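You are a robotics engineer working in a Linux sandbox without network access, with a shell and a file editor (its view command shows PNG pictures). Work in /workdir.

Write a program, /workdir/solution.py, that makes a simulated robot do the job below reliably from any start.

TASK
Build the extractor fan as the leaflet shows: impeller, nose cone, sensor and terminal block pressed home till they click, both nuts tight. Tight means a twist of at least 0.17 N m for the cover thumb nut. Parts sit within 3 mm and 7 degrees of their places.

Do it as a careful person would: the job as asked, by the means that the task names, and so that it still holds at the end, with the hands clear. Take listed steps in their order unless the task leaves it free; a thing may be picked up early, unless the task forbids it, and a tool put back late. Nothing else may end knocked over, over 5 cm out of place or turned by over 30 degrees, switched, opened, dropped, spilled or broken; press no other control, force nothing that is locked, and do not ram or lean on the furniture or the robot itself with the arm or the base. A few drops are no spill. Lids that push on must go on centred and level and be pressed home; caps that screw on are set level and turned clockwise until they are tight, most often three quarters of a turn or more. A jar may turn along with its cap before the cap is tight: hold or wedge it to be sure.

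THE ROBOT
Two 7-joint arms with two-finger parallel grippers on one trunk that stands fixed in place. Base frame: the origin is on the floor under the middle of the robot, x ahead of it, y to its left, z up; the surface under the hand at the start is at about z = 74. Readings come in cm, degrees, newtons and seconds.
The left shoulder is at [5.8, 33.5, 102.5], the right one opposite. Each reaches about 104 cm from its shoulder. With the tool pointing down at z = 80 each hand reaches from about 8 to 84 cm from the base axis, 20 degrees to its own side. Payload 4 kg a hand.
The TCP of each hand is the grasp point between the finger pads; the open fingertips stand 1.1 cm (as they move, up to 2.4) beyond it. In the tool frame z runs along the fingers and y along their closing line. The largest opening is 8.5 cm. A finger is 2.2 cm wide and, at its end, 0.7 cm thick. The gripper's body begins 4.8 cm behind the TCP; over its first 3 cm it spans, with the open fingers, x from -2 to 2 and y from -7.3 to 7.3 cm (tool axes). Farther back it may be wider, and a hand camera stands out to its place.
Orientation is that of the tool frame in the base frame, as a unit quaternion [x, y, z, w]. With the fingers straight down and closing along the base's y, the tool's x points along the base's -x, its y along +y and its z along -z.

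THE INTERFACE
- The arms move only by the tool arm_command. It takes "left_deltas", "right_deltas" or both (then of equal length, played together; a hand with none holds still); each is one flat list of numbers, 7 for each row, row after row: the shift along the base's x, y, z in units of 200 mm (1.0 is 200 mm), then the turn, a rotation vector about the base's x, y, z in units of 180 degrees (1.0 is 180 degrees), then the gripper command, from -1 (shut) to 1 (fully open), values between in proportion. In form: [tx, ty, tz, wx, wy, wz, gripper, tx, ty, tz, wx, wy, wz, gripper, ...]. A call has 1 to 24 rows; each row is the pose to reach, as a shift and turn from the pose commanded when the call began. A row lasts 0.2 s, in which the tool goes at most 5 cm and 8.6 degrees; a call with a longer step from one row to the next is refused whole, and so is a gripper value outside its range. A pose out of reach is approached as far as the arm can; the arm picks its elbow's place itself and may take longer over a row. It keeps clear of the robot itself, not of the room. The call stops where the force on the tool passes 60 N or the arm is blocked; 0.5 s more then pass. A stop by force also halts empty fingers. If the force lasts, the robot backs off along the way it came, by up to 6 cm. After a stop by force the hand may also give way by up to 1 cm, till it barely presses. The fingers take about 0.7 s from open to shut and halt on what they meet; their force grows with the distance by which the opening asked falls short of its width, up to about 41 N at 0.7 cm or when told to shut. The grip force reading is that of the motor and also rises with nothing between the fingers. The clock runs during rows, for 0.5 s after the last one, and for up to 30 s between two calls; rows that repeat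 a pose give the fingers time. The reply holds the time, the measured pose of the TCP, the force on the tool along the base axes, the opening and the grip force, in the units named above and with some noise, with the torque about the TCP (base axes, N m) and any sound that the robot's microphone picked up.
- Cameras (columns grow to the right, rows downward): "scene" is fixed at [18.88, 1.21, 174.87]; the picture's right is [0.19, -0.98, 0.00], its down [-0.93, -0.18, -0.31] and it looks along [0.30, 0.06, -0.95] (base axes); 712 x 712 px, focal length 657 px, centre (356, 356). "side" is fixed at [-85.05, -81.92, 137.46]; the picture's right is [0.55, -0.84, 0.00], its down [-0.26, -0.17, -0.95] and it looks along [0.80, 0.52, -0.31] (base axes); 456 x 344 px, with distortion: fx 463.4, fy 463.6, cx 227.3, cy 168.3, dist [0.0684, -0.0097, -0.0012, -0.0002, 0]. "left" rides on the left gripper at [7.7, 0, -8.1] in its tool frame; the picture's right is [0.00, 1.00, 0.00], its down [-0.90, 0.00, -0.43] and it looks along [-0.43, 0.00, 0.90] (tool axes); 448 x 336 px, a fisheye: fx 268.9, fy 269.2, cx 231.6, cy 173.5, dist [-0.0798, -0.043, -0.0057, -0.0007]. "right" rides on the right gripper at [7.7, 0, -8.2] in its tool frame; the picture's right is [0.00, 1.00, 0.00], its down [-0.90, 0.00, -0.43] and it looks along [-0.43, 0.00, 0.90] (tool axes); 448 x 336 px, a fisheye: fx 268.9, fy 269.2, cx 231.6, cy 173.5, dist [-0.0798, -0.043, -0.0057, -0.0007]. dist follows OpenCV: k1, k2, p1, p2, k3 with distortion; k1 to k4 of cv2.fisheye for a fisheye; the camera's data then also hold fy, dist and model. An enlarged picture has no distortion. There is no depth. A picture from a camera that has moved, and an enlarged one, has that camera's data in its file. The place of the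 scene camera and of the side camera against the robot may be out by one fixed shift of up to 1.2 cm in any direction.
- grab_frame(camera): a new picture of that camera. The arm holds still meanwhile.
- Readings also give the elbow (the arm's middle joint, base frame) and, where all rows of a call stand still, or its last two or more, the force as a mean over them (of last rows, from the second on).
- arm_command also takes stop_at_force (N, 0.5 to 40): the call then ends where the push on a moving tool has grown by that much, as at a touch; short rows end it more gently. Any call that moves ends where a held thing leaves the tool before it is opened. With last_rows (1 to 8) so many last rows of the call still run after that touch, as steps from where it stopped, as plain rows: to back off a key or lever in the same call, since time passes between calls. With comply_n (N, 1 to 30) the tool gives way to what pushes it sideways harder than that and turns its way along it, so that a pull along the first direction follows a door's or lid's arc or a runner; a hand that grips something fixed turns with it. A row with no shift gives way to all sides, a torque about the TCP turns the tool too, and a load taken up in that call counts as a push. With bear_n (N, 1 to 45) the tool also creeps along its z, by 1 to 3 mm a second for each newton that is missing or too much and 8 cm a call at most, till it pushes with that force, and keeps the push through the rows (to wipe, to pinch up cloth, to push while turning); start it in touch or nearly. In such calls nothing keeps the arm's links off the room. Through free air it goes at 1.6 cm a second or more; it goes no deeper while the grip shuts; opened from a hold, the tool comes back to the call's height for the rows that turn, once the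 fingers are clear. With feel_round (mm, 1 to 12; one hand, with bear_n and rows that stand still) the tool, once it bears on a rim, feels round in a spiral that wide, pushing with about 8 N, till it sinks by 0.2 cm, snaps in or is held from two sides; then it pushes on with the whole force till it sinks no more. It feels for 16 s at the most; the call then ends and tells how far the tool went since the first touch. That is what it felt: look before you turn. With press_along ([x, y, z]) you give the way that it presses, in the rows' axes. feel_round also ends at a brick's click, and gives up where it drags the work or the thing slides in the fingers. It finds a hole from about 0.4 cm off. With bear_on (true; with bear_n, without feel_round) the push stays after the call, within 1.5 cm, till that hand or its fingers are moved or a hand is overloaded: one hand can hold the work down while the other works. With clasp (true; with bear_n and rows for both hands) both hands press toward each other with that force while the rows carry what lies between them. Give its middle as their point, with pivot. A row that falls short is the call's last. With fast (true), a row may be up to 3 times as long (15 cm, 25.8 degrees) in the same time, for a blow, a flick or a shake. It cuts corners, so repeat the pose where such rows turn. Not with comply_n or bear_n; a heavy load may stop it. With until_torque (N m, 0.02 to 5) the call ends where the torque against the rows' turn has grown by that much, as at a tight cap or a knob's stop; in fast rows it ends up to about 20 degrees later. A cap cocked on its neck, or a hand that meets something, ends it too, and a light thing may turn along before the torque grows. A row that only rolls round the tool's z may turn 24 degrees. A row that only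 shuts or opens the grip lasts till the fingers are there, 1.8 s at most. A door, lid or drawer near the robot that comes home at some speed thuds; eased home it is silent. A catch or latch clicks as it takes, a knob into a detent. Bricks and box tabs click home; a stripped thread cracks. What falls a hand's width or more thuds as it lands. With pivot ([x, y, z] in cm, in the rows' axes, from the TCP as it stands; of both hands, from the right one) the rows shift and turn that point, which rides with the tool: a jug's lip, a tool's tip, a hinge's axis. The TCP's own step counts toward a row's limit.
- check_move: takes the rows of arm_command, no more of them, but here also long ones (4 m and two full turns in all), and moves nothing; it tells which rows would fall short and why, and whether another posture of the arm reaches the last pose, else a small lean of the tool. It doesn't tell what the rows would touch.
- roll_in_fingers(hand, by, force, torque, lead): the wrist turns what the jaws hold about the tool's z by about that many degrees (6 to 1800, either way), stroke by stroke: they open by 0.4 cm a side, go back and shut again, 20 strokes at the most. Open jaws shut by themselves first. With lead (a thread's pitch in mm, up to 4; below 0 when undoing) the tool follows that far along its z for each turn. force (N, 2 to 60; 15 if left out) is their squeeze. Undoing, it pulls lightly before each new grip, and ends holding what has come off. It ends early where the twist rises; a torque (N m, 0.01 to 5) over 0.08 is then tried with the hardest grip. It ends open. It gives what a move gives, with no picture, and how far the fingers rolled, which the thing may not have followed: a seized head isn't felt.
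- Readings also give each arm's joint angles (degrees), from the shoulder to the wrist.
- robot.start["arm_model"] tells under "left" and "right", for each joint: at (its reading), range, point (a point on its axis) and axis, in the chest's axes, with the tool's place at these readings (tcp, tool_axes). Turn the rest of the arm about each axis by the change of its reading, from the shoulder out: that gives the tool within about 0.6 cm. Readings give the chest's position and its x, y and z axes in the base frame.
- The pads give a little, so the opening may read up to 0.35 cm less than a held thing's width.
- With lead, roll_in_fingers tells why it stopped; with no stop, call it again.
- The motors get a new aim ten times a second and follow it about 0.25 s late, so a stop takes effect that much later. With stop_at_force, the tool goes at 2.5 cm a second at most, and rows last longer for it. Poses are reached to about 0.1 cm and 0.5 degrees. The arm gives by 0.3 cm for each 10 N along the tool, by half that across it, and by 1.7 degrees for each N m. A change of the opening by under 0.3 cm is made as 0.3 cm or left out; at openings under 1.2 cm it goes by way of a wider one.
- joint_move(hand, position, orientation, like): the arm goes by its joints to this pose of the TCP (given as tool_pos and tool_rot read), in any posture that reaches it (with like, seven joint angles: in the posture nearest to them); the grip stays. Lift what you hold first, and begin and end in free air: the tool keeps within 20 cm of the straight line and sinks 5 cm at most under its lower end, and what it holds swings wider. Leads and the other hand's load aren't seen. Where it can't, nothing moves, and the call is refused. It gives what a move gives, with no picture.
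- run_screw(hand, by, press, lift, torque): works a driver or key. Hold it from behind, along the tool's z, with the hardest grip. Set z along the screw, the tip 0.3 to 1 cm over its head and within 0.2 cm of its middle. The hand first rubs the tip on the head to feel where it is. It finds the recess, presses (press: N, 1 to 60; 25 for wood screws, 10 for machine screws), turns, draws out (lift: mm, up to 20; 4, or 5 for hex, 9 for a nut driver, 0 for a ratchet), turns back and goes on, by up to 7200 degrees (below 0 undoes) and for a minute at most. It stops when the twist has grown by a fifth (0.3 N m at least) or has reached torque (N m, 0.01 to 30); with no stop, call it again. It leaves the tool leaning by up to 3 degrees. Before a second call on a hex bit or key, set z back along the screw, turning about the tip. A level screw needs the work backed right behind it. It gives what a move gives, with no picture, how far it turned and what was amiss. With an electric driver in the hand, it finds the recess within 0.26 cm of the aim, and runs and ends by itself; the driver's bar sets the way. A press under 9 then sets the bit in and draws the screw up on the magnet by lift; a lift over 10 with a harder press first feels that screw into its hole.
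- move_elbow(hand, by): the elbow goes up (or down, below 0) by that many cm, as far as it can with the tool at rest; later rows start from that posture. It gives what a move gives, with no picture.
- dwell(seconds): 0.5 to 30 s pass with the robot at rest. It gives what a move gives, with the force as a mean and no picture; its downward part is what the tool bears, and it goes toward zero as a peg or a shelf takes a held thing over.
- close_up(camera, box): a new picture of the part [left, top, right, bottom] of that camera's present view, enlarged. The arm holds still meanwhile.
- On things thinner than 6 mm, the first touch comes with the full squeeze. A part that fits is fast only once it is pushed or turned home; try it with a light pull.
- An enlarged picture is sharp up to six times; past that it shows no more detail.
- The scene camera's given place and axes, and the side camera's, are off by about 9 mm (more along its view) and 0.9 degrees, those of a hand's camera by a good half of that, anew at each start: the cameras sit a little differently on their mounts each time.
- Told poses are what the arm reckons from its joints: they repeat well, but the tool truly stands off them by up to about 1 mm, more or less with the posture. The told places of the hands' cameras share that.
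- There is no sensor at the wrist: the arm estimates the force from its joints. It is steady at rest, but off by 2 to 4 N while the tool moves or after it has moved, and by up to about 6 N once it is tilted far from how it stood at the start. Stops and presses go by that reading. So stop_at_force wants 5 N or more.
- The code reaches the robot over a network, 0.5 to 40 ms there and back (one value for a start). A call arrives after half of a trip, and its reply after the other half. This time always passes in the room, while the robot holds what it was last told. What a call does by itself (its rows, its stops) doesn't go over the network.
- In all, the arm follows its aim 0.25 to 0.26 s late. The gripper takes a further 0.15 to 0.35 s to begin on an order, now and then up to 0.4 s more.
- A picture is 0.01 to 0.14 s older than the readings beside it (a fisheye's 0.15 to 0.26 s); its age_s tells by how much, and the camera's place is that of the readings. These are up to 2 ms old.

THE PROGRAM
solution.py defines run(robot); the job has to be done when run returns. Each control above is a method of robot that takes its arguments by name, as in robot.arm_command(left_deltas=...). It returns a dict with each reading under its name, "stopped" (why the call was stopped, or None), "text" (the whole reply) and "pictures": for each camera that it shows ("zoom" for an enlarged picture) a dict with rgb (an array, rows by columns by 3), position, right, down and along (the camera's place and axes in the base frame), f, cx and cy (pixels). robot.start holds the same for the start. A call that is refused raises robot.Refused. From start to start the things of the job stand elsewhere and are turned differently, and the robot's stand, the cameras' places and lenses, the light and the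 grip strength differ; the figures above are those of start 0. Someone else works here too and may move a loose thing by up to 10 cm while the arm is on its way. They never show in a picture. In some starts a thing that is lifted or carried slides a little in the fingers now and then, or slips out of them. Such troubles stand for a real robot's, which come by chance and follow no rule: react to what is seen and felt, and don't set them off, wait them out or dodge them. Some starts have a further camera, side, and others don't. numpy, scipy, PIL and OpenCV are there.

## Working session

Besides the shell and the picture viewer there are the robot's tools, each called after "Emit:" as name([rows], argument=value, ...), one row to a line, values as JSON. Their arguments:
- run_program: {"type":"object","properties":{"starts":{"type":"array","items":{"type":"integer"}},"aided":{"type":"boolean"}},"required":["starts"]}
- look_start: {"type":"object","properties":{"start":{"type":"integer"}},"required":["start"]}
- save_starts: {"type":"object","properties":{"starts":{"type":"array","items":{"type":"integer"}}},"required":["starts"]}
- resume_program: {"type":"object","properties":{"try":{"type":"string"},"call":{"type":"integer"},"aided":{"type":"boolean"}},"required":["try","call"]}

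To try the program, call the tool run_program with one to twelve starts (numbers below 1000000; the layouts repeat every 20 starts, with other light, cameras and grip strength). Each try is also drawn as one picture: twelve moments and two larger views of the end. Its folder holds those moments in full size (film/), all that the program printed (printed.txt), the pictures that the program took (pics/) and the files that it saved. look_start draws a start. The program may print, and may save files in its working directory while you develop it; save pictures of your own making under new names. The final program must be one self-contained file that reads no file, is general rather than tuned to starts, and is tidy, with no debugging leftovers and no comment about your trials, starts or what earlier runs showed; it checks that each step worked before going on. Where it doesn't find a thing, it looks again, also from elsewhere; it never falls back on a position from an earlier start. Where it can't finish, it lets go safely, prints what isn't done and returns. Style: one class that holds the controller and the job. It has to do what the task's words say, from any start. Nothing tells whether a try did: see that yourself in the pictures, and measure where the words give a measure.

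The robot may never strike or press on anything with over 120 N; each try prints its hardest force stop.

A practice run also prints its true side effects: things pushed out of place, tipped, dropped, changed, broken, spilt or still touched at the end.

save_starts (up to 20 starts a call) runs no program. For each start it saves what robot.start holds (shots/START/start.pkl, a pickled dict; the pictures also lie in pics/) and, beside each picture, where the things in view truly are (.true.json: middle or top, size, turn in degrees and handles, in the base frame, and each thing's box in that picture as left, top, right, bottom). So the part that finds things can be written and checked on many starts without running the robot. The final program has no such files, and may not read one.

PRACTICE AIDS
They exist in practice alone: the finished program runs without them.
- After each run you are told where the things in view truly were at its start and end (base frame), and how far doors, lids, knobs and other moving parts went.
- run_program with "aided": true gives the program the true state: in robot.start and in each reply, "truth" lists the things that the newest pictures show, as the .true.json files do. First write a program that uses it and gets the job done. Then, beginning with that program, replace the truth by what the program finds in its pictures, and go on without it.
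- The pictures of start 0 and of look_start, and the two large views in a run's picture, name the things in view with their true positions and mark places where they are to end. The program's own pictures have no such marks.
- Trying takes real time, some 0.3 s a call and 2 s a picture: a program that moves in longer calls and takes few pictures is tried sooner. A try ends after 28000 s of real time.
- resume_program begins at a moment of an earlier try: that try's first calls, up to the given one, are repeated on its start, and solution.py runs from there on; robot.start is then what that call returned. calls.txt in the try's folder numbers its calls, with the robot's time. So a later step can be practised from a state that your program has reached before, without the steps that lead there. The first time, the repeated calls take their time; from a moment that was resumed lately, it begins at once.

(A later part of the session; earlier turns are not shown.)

View /workdir/v.png

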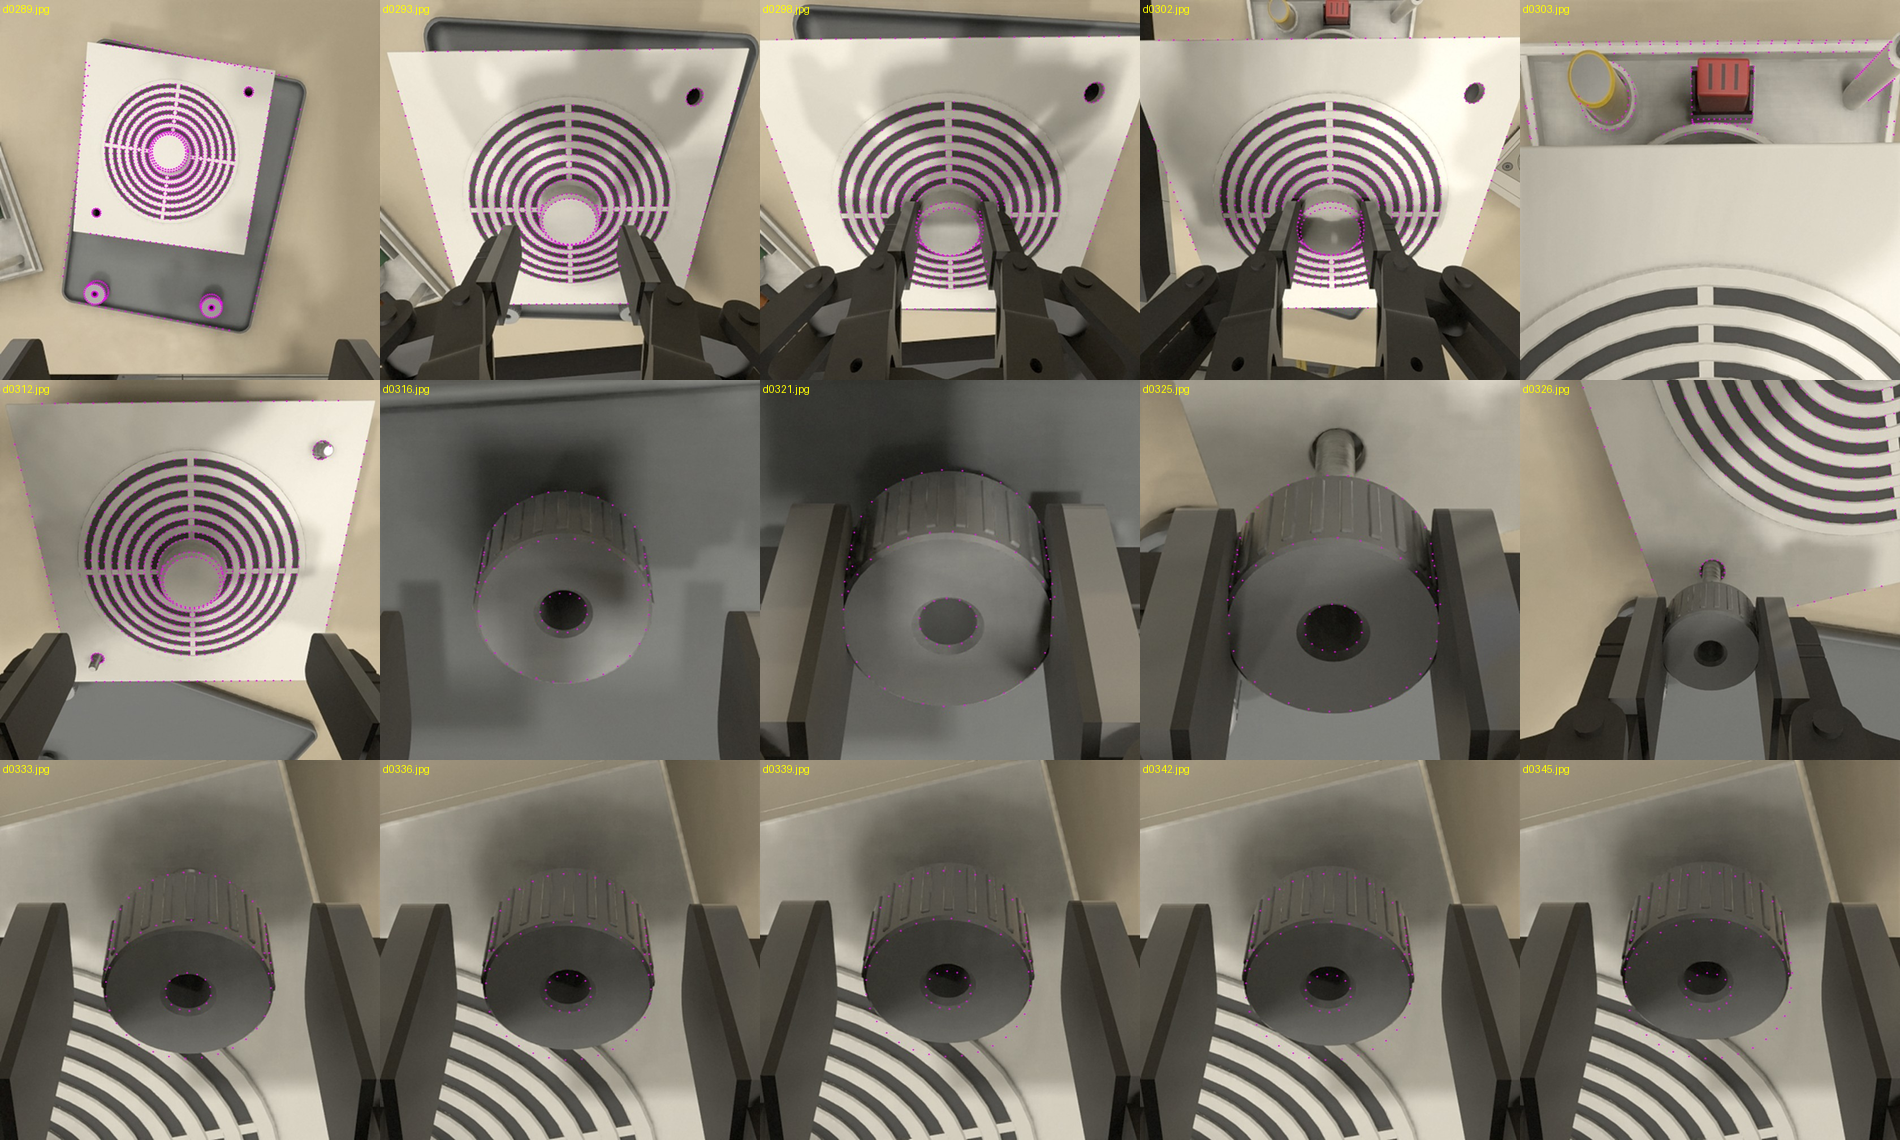

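```bash
cd /workdir && cat dev/core.py
```

```text
"""Builds the extractor fan of the leaflet, guided by the two hand cameras.

Lengths are in cm and angles in degrees. Poses are 4x4 matrices in the base frame.
"""
from types import SimpleNamespace as Record

import cv2
import numpy as np
from scipy.spatial.transform import Rotation


# ---------------------------------------------------------------- poses

def frame(position=(0, 0, 0), turn=(0, 0, 0)):
    pose = np.eye(4)
    pose[:3, :3] = cv2.Rodrigues(np.radians(np.array(turn, float)))[0]
    pose[:3, 3] = position
    return pose


def shift(x=0., y=0., z=0.):
    return frame((x, y, z))


def turn(x=0., y=0., z=0.):
    return frame(turn=(x, y, z))


def inv(pose):
    return np.linalg.inv(pose)


def carry(pose, points):
    return np.asarray(points, float) @ pose[:3, :3].T + pose[:3, 3]


def turn_between(a, b):
    """Rotation vector, in base axes, that takes the axes of a to those of b."""
    return Rotation.from_matrix(b[:3, :3] @ a[:3, :3].T).as_rotvec(degrees=True)


def azimuth(vector):
    return np.degrees(np.arctan2(vector[1], vector[0]))


def wrap(angle, period=360.):
    return (angle + period / 2) % period - period / 2


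def pointing_down(position, heading=0., lean=0.):
    """Tool pose with its camera toward `heading`; a positive lean raises the camera."""
    return shift(*position) @ turn(z=heading) @ turn(x=180) @ turn(y=lean)


def norm(vectors):
    return np.linalg.norm(vectors, axis=-1)


# ---------------------------------------------------------------- shapes
# An edge is a row of samples: point, tangent, and the way to its brighter side (or zero).
# A solid is an upright disc or box, hollow where it has an inner size.

def circle(radius, z, x=0., y=0., bright=0):
    count = int(np.clip(radius * 25, 14, 72))
    angles = (np.arange(count) + .5) * 2 * np.pi / count
    out = np.c_[np.cos(angles), np.sin(angles), np.zeros(count)]
    return np.hstack([(x, y, z) + radius * out, np.cross((0, 0, 1), out), bright * out])


def segment(start, end, bright=(0, 0, 0)):
    start, span = np.array(start, float), np.subtract(end, start)
    count = int(np.clip(norm(span) * 4, 3, 24))
    points = start + np.linspace(.1, .9, count)[:, None] * span
    return np.hstack([points, np.tile(np.r_[span / norm(span), bright], (count, 1))])


def rectangle(a, b, z, x=0., y=0., bright=0):
    corners = [(x + a, y - b, z), (x + a, y + b, z), (x - a, y + b, z), (x - a, y - b, z)]
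    outward = np.array([(1, 0, 0), (0, 1, 0), (-1, 0, 0), (0, -1, 0)])
    return np.vstack([segment(corners[i], corners[(i + 1) % 4], bright * outward[i])
                      for i in range(4)])


def cuboid(a, b, z0, z1, x=0., y=0., bright=0):
    uprights = [segment((x + i, y + j, z0), (x + i, y + j, z1)) for i in (-a, a) for j in (-b, b)]
    return np.vstack([rectangle(a, b, z, x, y, bright) for z in (z0, z1)] + uprights)


def disc(radius, z0, z1, x=0., y=0., inner=None):
    return Record(round=True, middle=np.array([x, y]), z0=z0, z1=z1, outer=radius, inner=inner)


def box(half, z0, z1, x=0., y=0., inner=None):
    return Record(round=False, middle=np.array([x, y]), z0=z0, z1=z1, outer=np.array(half),
                  inner=inner and np.array(inner))


def shape(edges, solids, flanks=(), period=0, hue=None, grain=.1, bulk=()):
    """`flanks` (x, y, z0, z1, radius) are round walls, whose outline depends on the viewer.

    The shape repeats every `period` degrees about z (0: round) and is sought at `grain` cm a pixel.
    `bulk` is further room that it takes up without hiding its own edges.
    """
    edges = np.vstack(edges)
    top = max(solid.z1 for solid in solids)
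    return Record(edges=edges, solids=solids, flanks=flanks, period=period, hue=hue, grain=grain,
                  bulk=solids + list(bulk), height=top, radius=norm(edges[:, :3] - (0, 0, top / 2)).max())


POSTS = ((6.4, -6.4), (-6.4, 6.4))

PLATE = shape(
    [circle(4.885, 4.13, bright=-1), circle(4.59, 4.13, bright=1),
     circle(2.254, 1.29, bright=-1), circle(1.936, 1.29, bright=1),
     circle(1.23, 1.5, -6.3, -4.5, -1), circle(.94, 1.5, -6.3, -4.5, 1),
     rectangle(7.81, 7.81, 1.39, bright=1), rectangle(8.105, 8.105, 1.39, bright=-1),
     rectangle(8.445, 8.445, .5, bright=-1), rectangle(.54, 2.84, 1.5, 6.4, 1.2, -1),
     cuboid(.94, 1.336, .5, 1.485, -6.4, .5, 1), cuboid(1.843, .94, .5, 1.48, 0, -6.35, 1)]
    + [segment(*carry(turn(z=k), [(r0, .372 * s, .535), (r1, .372 * s, .535), (0, -s, 0)]))
       for k in (0, 90, 180, 270) for s in (-1, 1) for r0, r1 in ((.5, 1.9), (2.4, 4.5))]
    + [circle(.5, 6.82, x, y) for x, y in POSTS],
    [box((8.1, 8.1), .5, 1.39, inner=(7.81, 7.81)),
     disc(4.885, .5, 4.13, inner=4.59), disc(2.254, .5, 1.29, inner=1.936),
     disc(1.23, .5, 1.5, -6.3, -4.5, inner=.94), box((.54, 2.84), .5, 1.5, 6.4, 1.2),
     box((.94, 1.336), .5, 1.485, -6.4, .5), box((1.843, .94), .5, 1.48, 0, -6.35)]
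    + [disc(r, .5, z, x, y) for x, y in POSTS for r, z in ((.5, 6.82), (.3, 8.3))],
    [(x, y, z0, z1, r) for x, y in POSTS for z0, z1, r in ((1.5, 6.82, .5), (6.82, 8.2, .3))],
    period=360, grain=.2)

TRAY = shape([rectangle(11.45, 14.45, 1.2, bright=1)], [box((11.4, 14.4), 0, 1.2, inner=(11.1, 14.1))],
             period=180, grain=.3, bulk=[box((11.5, 14.5), 0, 1.4, inner=(11.1, 14.1))])

HOLDER = shape([cuboid(.88, 2, 0, .95)], [box((.88, 2), 0, .95)])

BACKDROP = shape([cuboid(10, 20, 0, 32, x=10)], [box((10, 20), 0, 32, x=10)])

MOTOR = shape(
    [circle(1.9, z) for z in (.14, .79, 1.68, 2.24)]
    + [circle(1.75, 2.39), circle(.5, 2.56), circle(.22, 3.8)],
    [disc(1.9, 0, 2.24), disc(1.75, 0, 2.39), disc(.5, 0, 2.56), disc(.3, 0, 3.8)],
    [(0, 0, .1, 2.24, 1.9), (0, 0, 2.56, 3.7, .3)])

BLADE = np.array([(1.6, -.81, .2), (4.19, -.81, .2), (4.19, .865, 1.04), (1.6, .865, 1.04)])
IMPELLER = shape(
    [circle(1.39, 2.01), circle(.5, 2.63), circle(.5, 2.03)]
    + [segment(*carry(turn(z=k * 360 / 7), BLADE[i:i + 2])) for k in range(7) for i in range(3)],
    [disc(1.39, 0, 2.01), disc(.5, 0, 2.65)],
    [(0, 0, 1.2, 2.01, 1.39), (0, 0, 2.03, 2.63, .5)],
    period=360 / 7, hue=215, bulk=[disc(4.3, .1, 1.1)])

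CONE = shape([circle(1.1, .05), circle(1.1, .67), circle(1.08, 1.05)],
             [disc(1.1, 0, .98), disc(.5, 0, 1.5)], [(0, 0, 0, .98, 1.1)])

BOARD = shape([cuboid(.19, 2.5, 0, 4.2)], [box((.19, 2.5), 0, 4.2)], period=180, hue=130,
              bulk=[box((.36, 2), 1.7, 2.8)])

CAPACITOR = shape([circle(.895, .07), circle(.895, 3.7), circle(.76, 3.8)],
                  [disc(.895, 0, 3.7), disc(.76, 0, 3.8)], [(0, 0, 0, 3.7, .895)], hue=48)

SENSOR = shape([cuboid(.58, .98, .02, 3.38)], [box((.58, .98), .02, 3.38)], period=180, hue=0)

TERMINAL = shape([cuboid(.58, 1.48, .02, 2.98)], [box((.58, 1.48), .02, 2.98)], period=180, hue=24)

COVER = shape(
    [cuboid(8.5, 8.5, 0, 6.7), circle(1.7, 8.11), circle(1.51, 8.3)]
    + [circle(.42, 6.7, x, y, 1) for x, y in POSTS]
    + [circle(2.005 + .749 * k + .338 * i, 6.82, bright=2 * i - 1) for k in range(6) for i in (0, 1)],
    [box((8.5, 8.5), 0, 6.7), disc(1.7, 6.7, 8.11), disc(1.51, 6.7, 8.3)],
    [(0, 0, 6.9, 8.11, 1.7)], period=180, grain=.15)

NUT = shape([circle(1.2, 2.15, bright=-1), circle(.33, 2.15, bright=1), circle(1.245, .78), circle(.71, 0)],
            [disc(1.2, .78, 2.15), disc(.71, 0, .78)],
            [(0, 0, .78, 2.1, 1.245), (0, 0, 0, .78, .71)])

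SHAPES = {'plate': PLATE, 'parts tray': TRAY, 'cover tray': TRAY, 'motor': MOTOR,
          'impeller': IMPELLER, 'nose cone': CONE, 'timer board': BOARD, 'capacitor': CAPACITOR,
          'sensor': SENSOR, 'terminal block': TERMINAL, 'cover': COVER,
          'first nut': NUT, 'second nut': NUT, 'holder': HOLDER,
          'behind parts tray': BACKDROP, 'behind cover tray': BACKDROP}


def step(seat, depth, grips, clicks=False):
    """A part goes `depth` into its `seat` on the plate; `grips` are (heading, width, tip height)."""
    return Record(seat=seat, depth=depth, grips=grips, clicks=clicks)


STEPS = {
    'motor': step(shift(z=.535), .76, [(0, 3.8, 1.05)]),
    'impeller': step(shift(z=3.1), 1.25, [(0, 2.78, 1.25)], clicks=True),
    'nose cone': step(shift(z=5.12), .65, [(0, 2.2, .2)], clicks=True),
    'timer board': step(shift(6.4, 1.2, .5), 1, [(0, 5, 2.6), (90, .4, 3)]),
    'capacitor': step(shift(-6.3, -4.5, .5), 1, [(0, 1.8, 2)]),
    'sensor': step(shift(-6.4, .5, .5), 1, [(0, 2, 2.1)], clicks=True),
    'terminal block': step(shift(0, -6.35, .5) @ turn(z=90), 1, [(0, 3, 1.8)], clicks=True),
    'cover': step(shift(z=.5), 1.5, [(0, 3.4, 6.95), (90, 3.4, 6.95)]),
    'first nut': step(shift(*POSTS[0], 7.2), 1.1, [(0, 2.5, 1.1)]),
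    'second nut': step(shift(*POSTS[1], 7.2), 1.1, [(0, 2.5, 1.1)]),
}


def fingertip(opening):
    """How far the fingertips stand beyond the TCP."""
    return .95 * np.sqrt(5.715 ** 2 - (opening / 2 - .49) ** 2) - 2.99


def gripper(opening):
    """The solids of a hand, in its tool frame."""
    tip, y = fingertip(opening), opening / 2
    fingers = [box(half, z0, z1, y=side * (y + offset)) for side in (-1, 1)
               for half, z0, z1, offset in (((1.1, .33), tip - 3.75, tip, .33),
                                            ((1.1, .3), tip - 4.3, tip - .65, .95),
                                            ((1.8, 1.55), -5.5, tip - 4.2, 1.55))]
    return fingers + [box((2, 6.3 + .14 * opening), -10, -4.9), box((4.6, 4.6), -32, -9.5),
                      box((1.2, 2), -12.2, -8.4, x=-4.2), box((3, 1.4), -11.7, -8.3, x=7),
                      box((4, 4.6), -16.3, -14, x=4)]


def wire(solids):
    """Points along the edges of boxes, close together on the slim ones."""
    points = []
    for solid in solids:
        low = np.r_[solid.middle - solid.outer, solid.z0]
        high = np.r_[solid.middle + solid.outer, solid.z1]
        step = .3 if solid.outer[1] < .5 else .9
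        grid = np.stack(np.meshgrid(*[np.linspace(a, b, int((b - a) / step) + 2)
                                      for a, b in zip(low, high)]), -1).reshape(-1, 3)
        points.append(grid[(np.isclose(grid, low) | np.isclose(grid, high)).sum(1) >= 2])
    return np.vstack(points)


def distance(points, solids):
    """The least distance from any of the points to any of the solids, below zero inside."""
    least = np.inf
    for solid in solids:
        offset = np.abs(points[:, :2] - solid.middle)

        def beyond(size):
            if solid.round:
                return norm(offset) - size
            return norm(np.maximum(offset - size, 0)) + np.minimum((offset - size).max(1), 0)

        across = beyond(solid.outer)
        if solid.inner is not None:
            across = np.maximum(across, -beyond(solid.inner))
        gaps = np.c_[across, np.maximum(solid.z0 - points[:, 2], points[:, 2] - solid.z1)]
        least = min(least, (norm(np.maximum(gaps, 0)) + np.minimum(gaps.max(1), 0)).min())
    return least


def hidden(points, eye, solids, slack=.03):
    """Which of the points the solids hide from the eye."""
    rays = np.where(np.abs(eye - points) < 1e-9, 1e-9, eye - points)
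    result = np.zeros(len(points), bool)
    for solid in solids:
        start, ray = points[:, :2] - solid.middle, rays[:, :2]

        def crossing(size):
            if solid.round:
                a, b = (ray * ray).sum(1), (start * ray).sum(1)
                root = np.sqrt(np.maximum(b * b - a * ((start * start).sum(1) - size ** 2), 0))
                return (-b - root) / a, (-b + root) / a
            sides = np.stack([(-size - start) / ray, (size - start) / ray])
            return sides.min(0).max(1), sides.max(0).min(1)

        levels = (np.array([[solid.z0 + slack], [solid.z1 - slack]]) - points[:, 2]) / rays[:, 2]
        enter, leave = crossing(solid.outer - slack)
        first = np.maximum(np.maximum(levels.min(0), enter), 0)
        last = np.minimum(np.minimum(levels.max(0), leave), 1)
        hit = first < last
        if solid.inner is not None:
            enter, leave = crossing(solid.inner + slack)
            hit &= (first < enter) | (last > leave)
        result |= hit
    return result


def outline(model, eye):
    """The edge samples of a shape that an eye, given in the shape's frame, can see."""
    edges = [model.edges]
    for x, y, z0, z1, radius in model.flanks:
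        toward = eye[:2] - (x, y)
        if norm(toward) > radius:
            for angle in np.radians(azimuth(toward)) + np.arccos(radius / norm(toward)) * np.array([-1, 1]):
                spot = (x + radius * np.cos(angle), y + radius * np.sin(angle))
                edges.append(segment((*spot, z0), (*spot, z1)))
    edges = np.vstack(edges)
    return edges[~hidden(edges[:, :3], eye, model.solids)]


# ---------------------------------------------------------------- the robot and the job

SIDE = {'left': 1, 'right': -1}
MOUNT = shift(7.7, 0, -8.15) @ turn(y=-25.47) @ turn(z=90)
UPPER_ARM, FOREARM, WRIST = 42., 31.4, 30.95
TRAY_FLOOR = .4

# How far a pose may be off along and about x, y and z.
FREE = (2, 2, 2, 5, 5, 10)
RESTING = (1, 1, .01, .1, .1, 10)


class Unfinished(Exception):
    """A step of the job could not be done."""


class FanBuilder:
    def __init__(self, robot):
        self.robot = robot
        self.readings = dict(robot.start)
        self.lens = {hand: robot.start['pictures'][hand] for hand in SIDE}
        self.bias = {hand: np.eye(4) for hand in SIDE}
        self.mount = {hand: MOUNT for hand in SIDE}
        self.white = {hand: np.ones(3) for hand in SIDE}
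        self.asked = {hand: 8.5 for hand in SIDE}
        self.held = {hand: None for hand in SIDE}
        self.where = {}
        self.table = 74.
        self.still = False
        self.aim = {hand: self.pose(hand) for hand in SIDE}

    # ------------------------------------------------------------ moving

    def call(self, control, **arguments):
        reply = getattr(self.robot, control)(**arguments)
        self.readings.update(reply)
        self.still = control == 'dwell'
        return reply

    def read(self, hand, name):
        return np.array(self.readings[f'{hand}_{name}'], float)

    def pose(self, hand):
        """The tool's pose from the readings, less the offset that they have against the camera's."""
        pose = shift(*self.read(hand, 'tool_pos') + self.bias[hand][:3, 3])
        told = Rotation.from_quat(self.read(hand, 'tool_rot')).as_matrix()
        pose[:3, :3] = self.bias[hand][:3, :3] @ told
        return pose

    def shoulder(self, hand):
        return np.array(self.robot.start['arm_model'][hand]['point'][1]) + self.robot.start['chest position']

    def posture(self, hand, pose, elbow=None):
        """Shoulder-to-wrist distance, wrist bend and wrist twist, with the elbow up unless given."""
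        wrist = pose[:3, 3] - WRIST * pose[:3, 2]
        span = wrist - self.shoulder(hand)
        length = norm(span)
        if elbow is None:
            along = min((UPPER_ARM ** 2 - FOREARM ** 2 + length ** 2) / (2 * length), UPPER_ARM)
< truncated lines 350-517 >
...ddle) * np.exp(-(steps / reach) ** 2)
        found = np.nonzero(merit.max(1) > 0)[0]
        best = merit.argmax(1)[found]
        before, middle, after = before[found, best], middle[found, best], after[found, best]
        offsets = steps[best] + .5 * (before - after) / np.minimum(before - 2 * middle + after, -1e-6)
        across = across[found]
        spots = (pixels[found] + offsets[:, None] * across - view.centre) / view.f
        planes = np.c_[across, -(across * spots).sum(1)]
        return Record(view=view, points=edges[found, :3], planes=planes / norm(planes)[:, None],
                      weights=np.minimum(middle / 4, 1), offsets=offsets * pixel,
                      sought=len(edges), pixel=pixel)

    def adjust(self, matches, pose, guess, spread, window, axes, calibrate=False):
        """Least squares of the matches for a pose near `guess`, and for the camera's mount if asked."""
        hand = matches[0].view.hand
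        stiffness = 1 / np.r_[spread, (1, 1, 1, 2, 2, 2) if calibrate else [1e-6] * 6] ** 2
        for _ in range(6):
            astray = inv(MOUNT) @ self.mount[hand]
            prior = np.r_[axes.T @ (pose[:3, 3] - guess[:3, 3]), axes.T @ turn_between(guess, pose),
                          calibrate * astray[:3, 3], calibrate * turn_between(np.eye(4), astray)]
            normal, gradient = np.diag(stiffness), stiffness * prior
            for match in matches:
                camera = self.camera(match.view)
                points = carry(pose, match.points)
                local, planes = carry(inv(camera), points), match.planes @ camera[:3, :3].T
                errors = (local * match.planes).sum(1)
                slopes = np.hstack([planes @ axes, np.radians(np.cross(points - pose[:3, 3], planes) @ axes),
                                    -match.planes, np.radians(np.cross(match.planes, local))])
                scale = max(window / 4, match.pixel / 2)
                weights = match.weights / (scale ** 2 + errors ** 2) * min(1, 30 / max(len(errors), 1))
                normal += slopes.T @ (weights[:, None] * slopes)
                gradient += slopes.T @ (weights * errors)
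            change = -np.linalg.solve(normal, gradient)
            position = pose[:3, 3] + axes @ change[:3]
            pose = turn(*axes @ change[3:6]) @ pose
            pose[:3, 3] = position
            if calibrate:
                self.mount[hand] = self.mount[hand] @ frame(change[6:9], change[9:])
        return pose

    def fit(self, views, name, guess, spread=RESTING, window=.3, axes=np.eye(3), calibrate=False):
        """Refines a pose; also returns the share of the visible edges that the pictures bear out."""
        pose = guess
        for width in np.geomspace(window, .05, 5):
            matches = [self.match(view, name, pose, width) for view in views]
            pose = self.adjust(matches, pose, guess, spread, width, axes, calibrate)
        matches = [self.match(view, name, pose, .1) for view in views]
        close = sum((np.abs(m.offsets) < max(.04, m.pixel)).sum() for m in matches)
        return pose, close / max(sum(m.sought for m in matches), 20)

    def tint(self, hand, rgb, hue):
        """How well each pixel shows a hue, from 0 to 1."""
        hsv = cv2.cvtColor((rgb / self.white[hand]).astype(np.float32), cv2.COLOR_RGB2HSV)
        width = 12 if hue < 90 else 35
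        return (np.clip(2 - np.abs(wrap(hsv[..., 0] - hue)) / width * 1.5, 0, 1)
                * np.clip((hsv[..., 1] - .25) / .25, 0, 1))

    def top_view(self, view, hue, corner, count, grain):
        """Edge directions and colour of a picture, laid out on a level grid from a corner."""
        camera = self.camera(view)
        lens = np.array([[view.f, 0, view.centre[0]], [0, view.f, view.centre[1]], [0, 0, 1]])
        warp = lens @ camera[:3, :3].T @ np.c_[[grain, 0, 0], [0, grain, 0], corner - camera[:3, 3]]
        blur = max(.3, .4 * grain * view.f / (camera[2, 3] - corner[2]))

        def flatten(image):
            return cv2.warpPerspective(cv2.GaussianBlur(image, (0, 0), blur), warp, (count, count),
                                       flags=cv2.INTER_LINEAR | cv2.WARP_INVERSE_MAP)

        valid = cv2.erode(flatten(np.ones(view.image.shape[:2], np.float32)), np.ones((5, 5))) > .99
        image = flatten(view.image)
        dx, dy = (cv2.Sobel(image, cv2.CV_32F, i, 1 - i, scale=1 / 8) * valid[..., None] for i in (1, 0))
        xx, yy, xy = (cv2.GaussianBlur(p.mean(2), (0, 0), .8) for p in (dx * dx, dy * dy, dx * dy))
        power = xx + yy + 1 + 4 * (np.median((xx + yy)[valid]) if valid.any() else 0)
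        colour = 0 * xx if hue is None else self.tint(view.hand, flatten(view.rgb.astype(np.float32)), hue)
        return np.dstack([(xx - yy) / power, 2 * xy / power, colour]).astype(np.float32)

    def template(self, model, pose, eye, origin, margin):
        """What top_view shows of a shape at a pose, `margin` pixels each way from an origin."""
        edges = outline(model, carry(inv(pose), eye))
        rays = [carry(pose, points) - eye for points in (edges[:, :3], edges[:, :3] + .01 * edges[:, 3:6])]
        spots, ahead = (((eye + ray * (origin[2] - eye[2]) / ray[:, 2:]) - origin)[:, :2] for ray in rays)
        angles = 2 * np.arctan2(*(ahead - spots).T[::-1])
        cells = np.clip(np.round(spots / model.grain).astype(np.int32) + margin, 0, 2 * margin)
        result = np.zeros((2 * margin + 1, 2 * margin + 1, 3), np.float32)
        np.add.at(result, (cells[:, 1], cells[:, 0]), -np.c_[np.cos(angles), np.sin(angles), 0 * angles] / len(cells))
        if model.hue is not None:
            inside = cv2.fillConvexPoly(np.zeros(result.shape[:2], np.float32), cv2.convexHull(cells), 1)
            around = cv2.dilate(inside, np.ones((9, 9))) - cv2.dilate(inside, np.ones((3, 3)))
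            result[..., 2] = inside / inside.sum() - around / max(around.sum(), 1)
        return result

    def scan(self, view, name, rest, centre, reach, count=1, fine=False):
        """The best (score, pose) pairs for a thing that lies in a rest pose within reach of a point."""
        model = SHAPES[name]
        eye, grain = self.camera(view)[:3, 3], model.grain
        middle = carry(rest, (0, 0, model.height / 2))
        rest = shift(*-middle) @ rest
        margin = int(1.4 * model.radius / grain) + 6
        tiles = int(np.ceil(reach / (45 * grain)))
        tile = 2 * int(reach / tiles / grain) + 1
        corner = np.r_[centre[:2] - (tiles * tile // 2 + margin) * grain, centre[2] + middle[2]]
        features = self.top_view(view, model.hue, corner, tiles * tile + 2 * margin, grain)
        period = model.period if rest[2, 2] > .9 else 360
        yaws = np.arange(0, period or 1, np.degrees((2 if fine else 6) * grain / model.radius))
        scores = np.zeros((len(yaws), tiles * tile, tiles * tile), np.float32)
        for i in range(0, tiles * tile, tile):
            for j in range(0, tiles * tile, tile):
                patch = features[i:i + tile + 2 * margin, j:j + tile + 2 * margin]
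                origin = corner + grain * np.array([j + margin + tile // 2, i + margin + tile // 2, 0])
                if patch[margin:-margin, margin:-margin].any():
                    for k, yaw in enumerate(yaws):
                        template = self.template(model, shift(*origin) @ turn(z=yaw) @ rest, eye, origin, margin)
                        scores[k, i:i + tile, j:j + tile] = cv2.matchTemplate(patch, template, cv2.TM_CCORR)
        best, found = scores.max(0), []
        for _ in range(count):
            _, score, _, (j, i) = cv2.minMaxLoc(best)
            spot = corner + grain * np.array([j + margin, i + margin, 0])
            if fine:
                found.append((score, shift(*spot) @ turn(z=yaws[scores[:, i, j].argmax()]) @ rest))
            else:
                found += self.scan(view, name, shift(*middle) @ rest, np.r_[spot[:2], centre[2]], 8 * grain, fine=True)
            cv2.circle(best, (j, i), 15, -1, -1)
        return sorted(found, key=lambda pair: -pair[0])

    def overview(self, hand, centre, heading=0.):
        """A wide picture from high above a place on the table."""
        tool = pointing_down((0, 0, 0), heading, 14)
        tool[:3, 3] = np.r_[centre[:2], self.table + 43] - carry(tool, MOUNT[:3, 3])
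        self.travel(hand, tool, 8.5)
        return self.picture(hand, np.r_[centre[:2], self.table], 44)

    def calibrate(self, hand, centre):
        """Finds the plate, then the true mount of a hand's camera from views of it all round."""
        view = self.overview(hand, centre)
        plate = self.scan(view, 'plate', np.eye(4), np.r_[centre[:2], self.table], 20, 2)[0][1]
        plate, _ = self.fit([view], 'plate', plate, FREE, .6)
        self.where['plate'] = plate
        matches = [self.match(view, 'plate', plate, .1)]
        for offset, heading, lean, sway in (((0, 0, 24), 0, 0, 0), ((-3, 0, 15), 0, 25, 0),
                                            ((0, 0, 13), 80, 0, 0), ((0, 5, 16), 0, 0, -15),
                                            ((0, 0, 13), 0, 0, 0), ((0, -5, 16), 0, 0, 15),
                                            ((0, 0, 13), -80, 0, 0)):
            self.travel(hand, pointing_down(plate[:3, 3] + offset, heading, lean) @ turn(x=sway))
            view = self.picture(hand, plate[:3, 3] + (0, 0, 2), 22)
            seen = self.scan(view, 'plate', np.eye(4), plate[:3, 3], 2.5, fine=True)[0][1]
            seen, share = self.fit([view], 'plate', seen, FREE, .6)
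            if share > .35:
                matches.append(self.match(view, 'plate', seen, .1))
                plate = self.adjust(matches, plate, plate, (2, 2, 2, .2, .2, 10), .3, np.eye(3), True)
        views = [match.view for match in matches]
        plate = shift(*plate[:3, 3]) @ turn(z=azimuth(plate[:, 0]))
        plate, share = self.fit(views, 'plate', plate, (2, 2, 2, .02, .02, 10), .2, calibrate=True)
        self.where['plate'], self.table = plate, plate[2, 3]
        pixels, _ = self.project(views[1], carry(plate, circle(4.74, 4.13)[:, :3]))
        white = np.median(self.sample(views[1].rgb, pixels[None])[0], axis=0)
        self.white[hand] = white / white.mean()
        return share

    # ------------------------------------------------------------ handling

    def twins(self, name):
        """The turns about its axis that leave a part as it was."""
        period = SHAPES[name].period
        return [turn(z=angle) for angle in range(0, 360, 180 if period == 180 else 15)]

    def cost(self, hand, tool, opening, ignore):
        """Under 1 for a pose with room round the hand and an easy posture; 10 and more if not possible."""
        room, strain = self.clearance(carry(tool, wire(gripper(opening))), ignore), self.strain(hand, tool)
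        cramped = 10 - room if room < .05 else .3 / room
        return cramped + (strain ** 2 if strain < 1 else 10 * strain)

    def grasps(self, name, pose):
        """(tool pose, width) pairs for taking an upright part from above."""
        level = shift(*pose[:3, 3]) @ turn(z=azimuth(pose[:, 0]))
        return [(level @ twin @ pointing_down((0, 0, height + fingertip(width)), heading), width)
                for heading, width, height in STEPS[name].grips for twin in self.twins(name)]

    def choose(self, hand, name, grasps):
        """The best of some grasps, with the opening at which to come in."""
        options = [Record(tool=tool, width=width, opening=width + gap,
                          cost=self.cost(hand, tool, width + gap, [name]) + .3 / gap
                          + norm(turn_between(self.pose(hand), tool)) / 900)
                   for tool, width in grasps for gap in (1.4, .7, .3)]
        return min(options, key=lambda option: option.cost)

    def lying(self, name, pose):
        """For a part on its side: its frame spun so that x points down, its half sizes and its length."""
        axis = pose[:3, 2] * (1, 1, 0) / norm(pose[:2, 2])
        spun = shift(*pose[:3, 3])
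        spun[:3, :3] = np.c_[(0, 0, -1), np.cross(axis, (0, 0, -1)), axis]
        return (spun, *carry(inv(spun) @ pose, SHAPES[name].edges[:, :3]).max(0))

    def slanted_grasps(self, name, pose):
        """Grasps of a lying part that lean over its top end, so that a quarter turn stands it up."""
        spun, depth, half, length = self.lying(name, pose)
        tip = pointing_down((min(depth - .7, .5), 0, max(.44 * length, 1.1)), 0, 60)
        return [(spun @ tip @ shift(z=-fingertip(2 * half)), 2 * half)]

    def flat_grasps(self, name, pose):
        """Grasps of a lying part from straight above, across it or lengthwise."""
        spun, depth, half, length = self.lying(name, pose)
        middle = carry(spun, (0, 0, length / 2))
        return [(pointing_down(middle + (0, 0, height - depth + fingertip(width)), azimuth(spun[:, 2]) + heading)
                 @ shift(x=aside), width)
                for heading, width in ((0, 2 * half), (180, 2 * half), (90, length), (270, length))
                for height in (.2, .45) for aside in (0, -.45, .45)]

    def free_spot(self, hand, name, lean):
        """A tool pose that sets the load down on a clear part of the tray, and its cost."""
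        load, tray = self.held[hand], self.where['parts tray']
        points = carry(load.pose, SHAPES[name].edges[:, :3])
        options = []
        for x in np.linspace(-6, 6, 4):
            for y in np.linspace(-9, 9, 5):
                spot = carry(tray, (x, y, 1.))
                if self.clearance(spot + circle(2, 0)[:, :3], [name]) < 1.5:
                    continue
                for heading in range(-150, 151, 30):
                    tool = pointing_down((0, 0, 0), heading, lean)
                    turned = carry(tool, points)
                    tool[:3, 3] = (*spot[:2] - turned[:, :2].mean(0), self.table + TRAY_FLOOR - turned[:, 2].min())
                    if self.strain(hand, tool) < 1:
                        options.append(Record(tool=tool, cost=self.cost(hand, tool, load.width + 1.4, [name])))
        return sorted(options, key=lambda option: option.cost)

    def marks(self, view, name, pose):
        """The share of a part's top face that is not of its body's colour; None if out of sight."""
        model = SHAPES[name]
        half = model.solids[0].outer
        grid = np.meshgrid(np.linspace(-.3, .3, 7) * half[0], np.linspace(-.8, .8, 60) * half[1], model.height)
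        points = carry(pose, np.stack(grid, -1).reshape(-1, 3))
        toward = self.camera(view)[:3, 3] - points.mean(0)
        seen = self.in_sight(view, points, name)
        if pose[:3, 2] @ toward / norm(toward) < .3 or seen.mean() < .6:
            return None
        rgb = self.sample(cv2.GaussianBlur(view.rgb, (0, 0), 1.2), self.project(view, points[seen])[0][None])[0]
        rgb = rgb / self.white[view.hand]
        redness = (rgb[:, 0] - rgb[:, 2]) / (rgb.sum(1) + 30)
        return float(np.mean(redness < .55 * np.percentile(redness, 85)))
```

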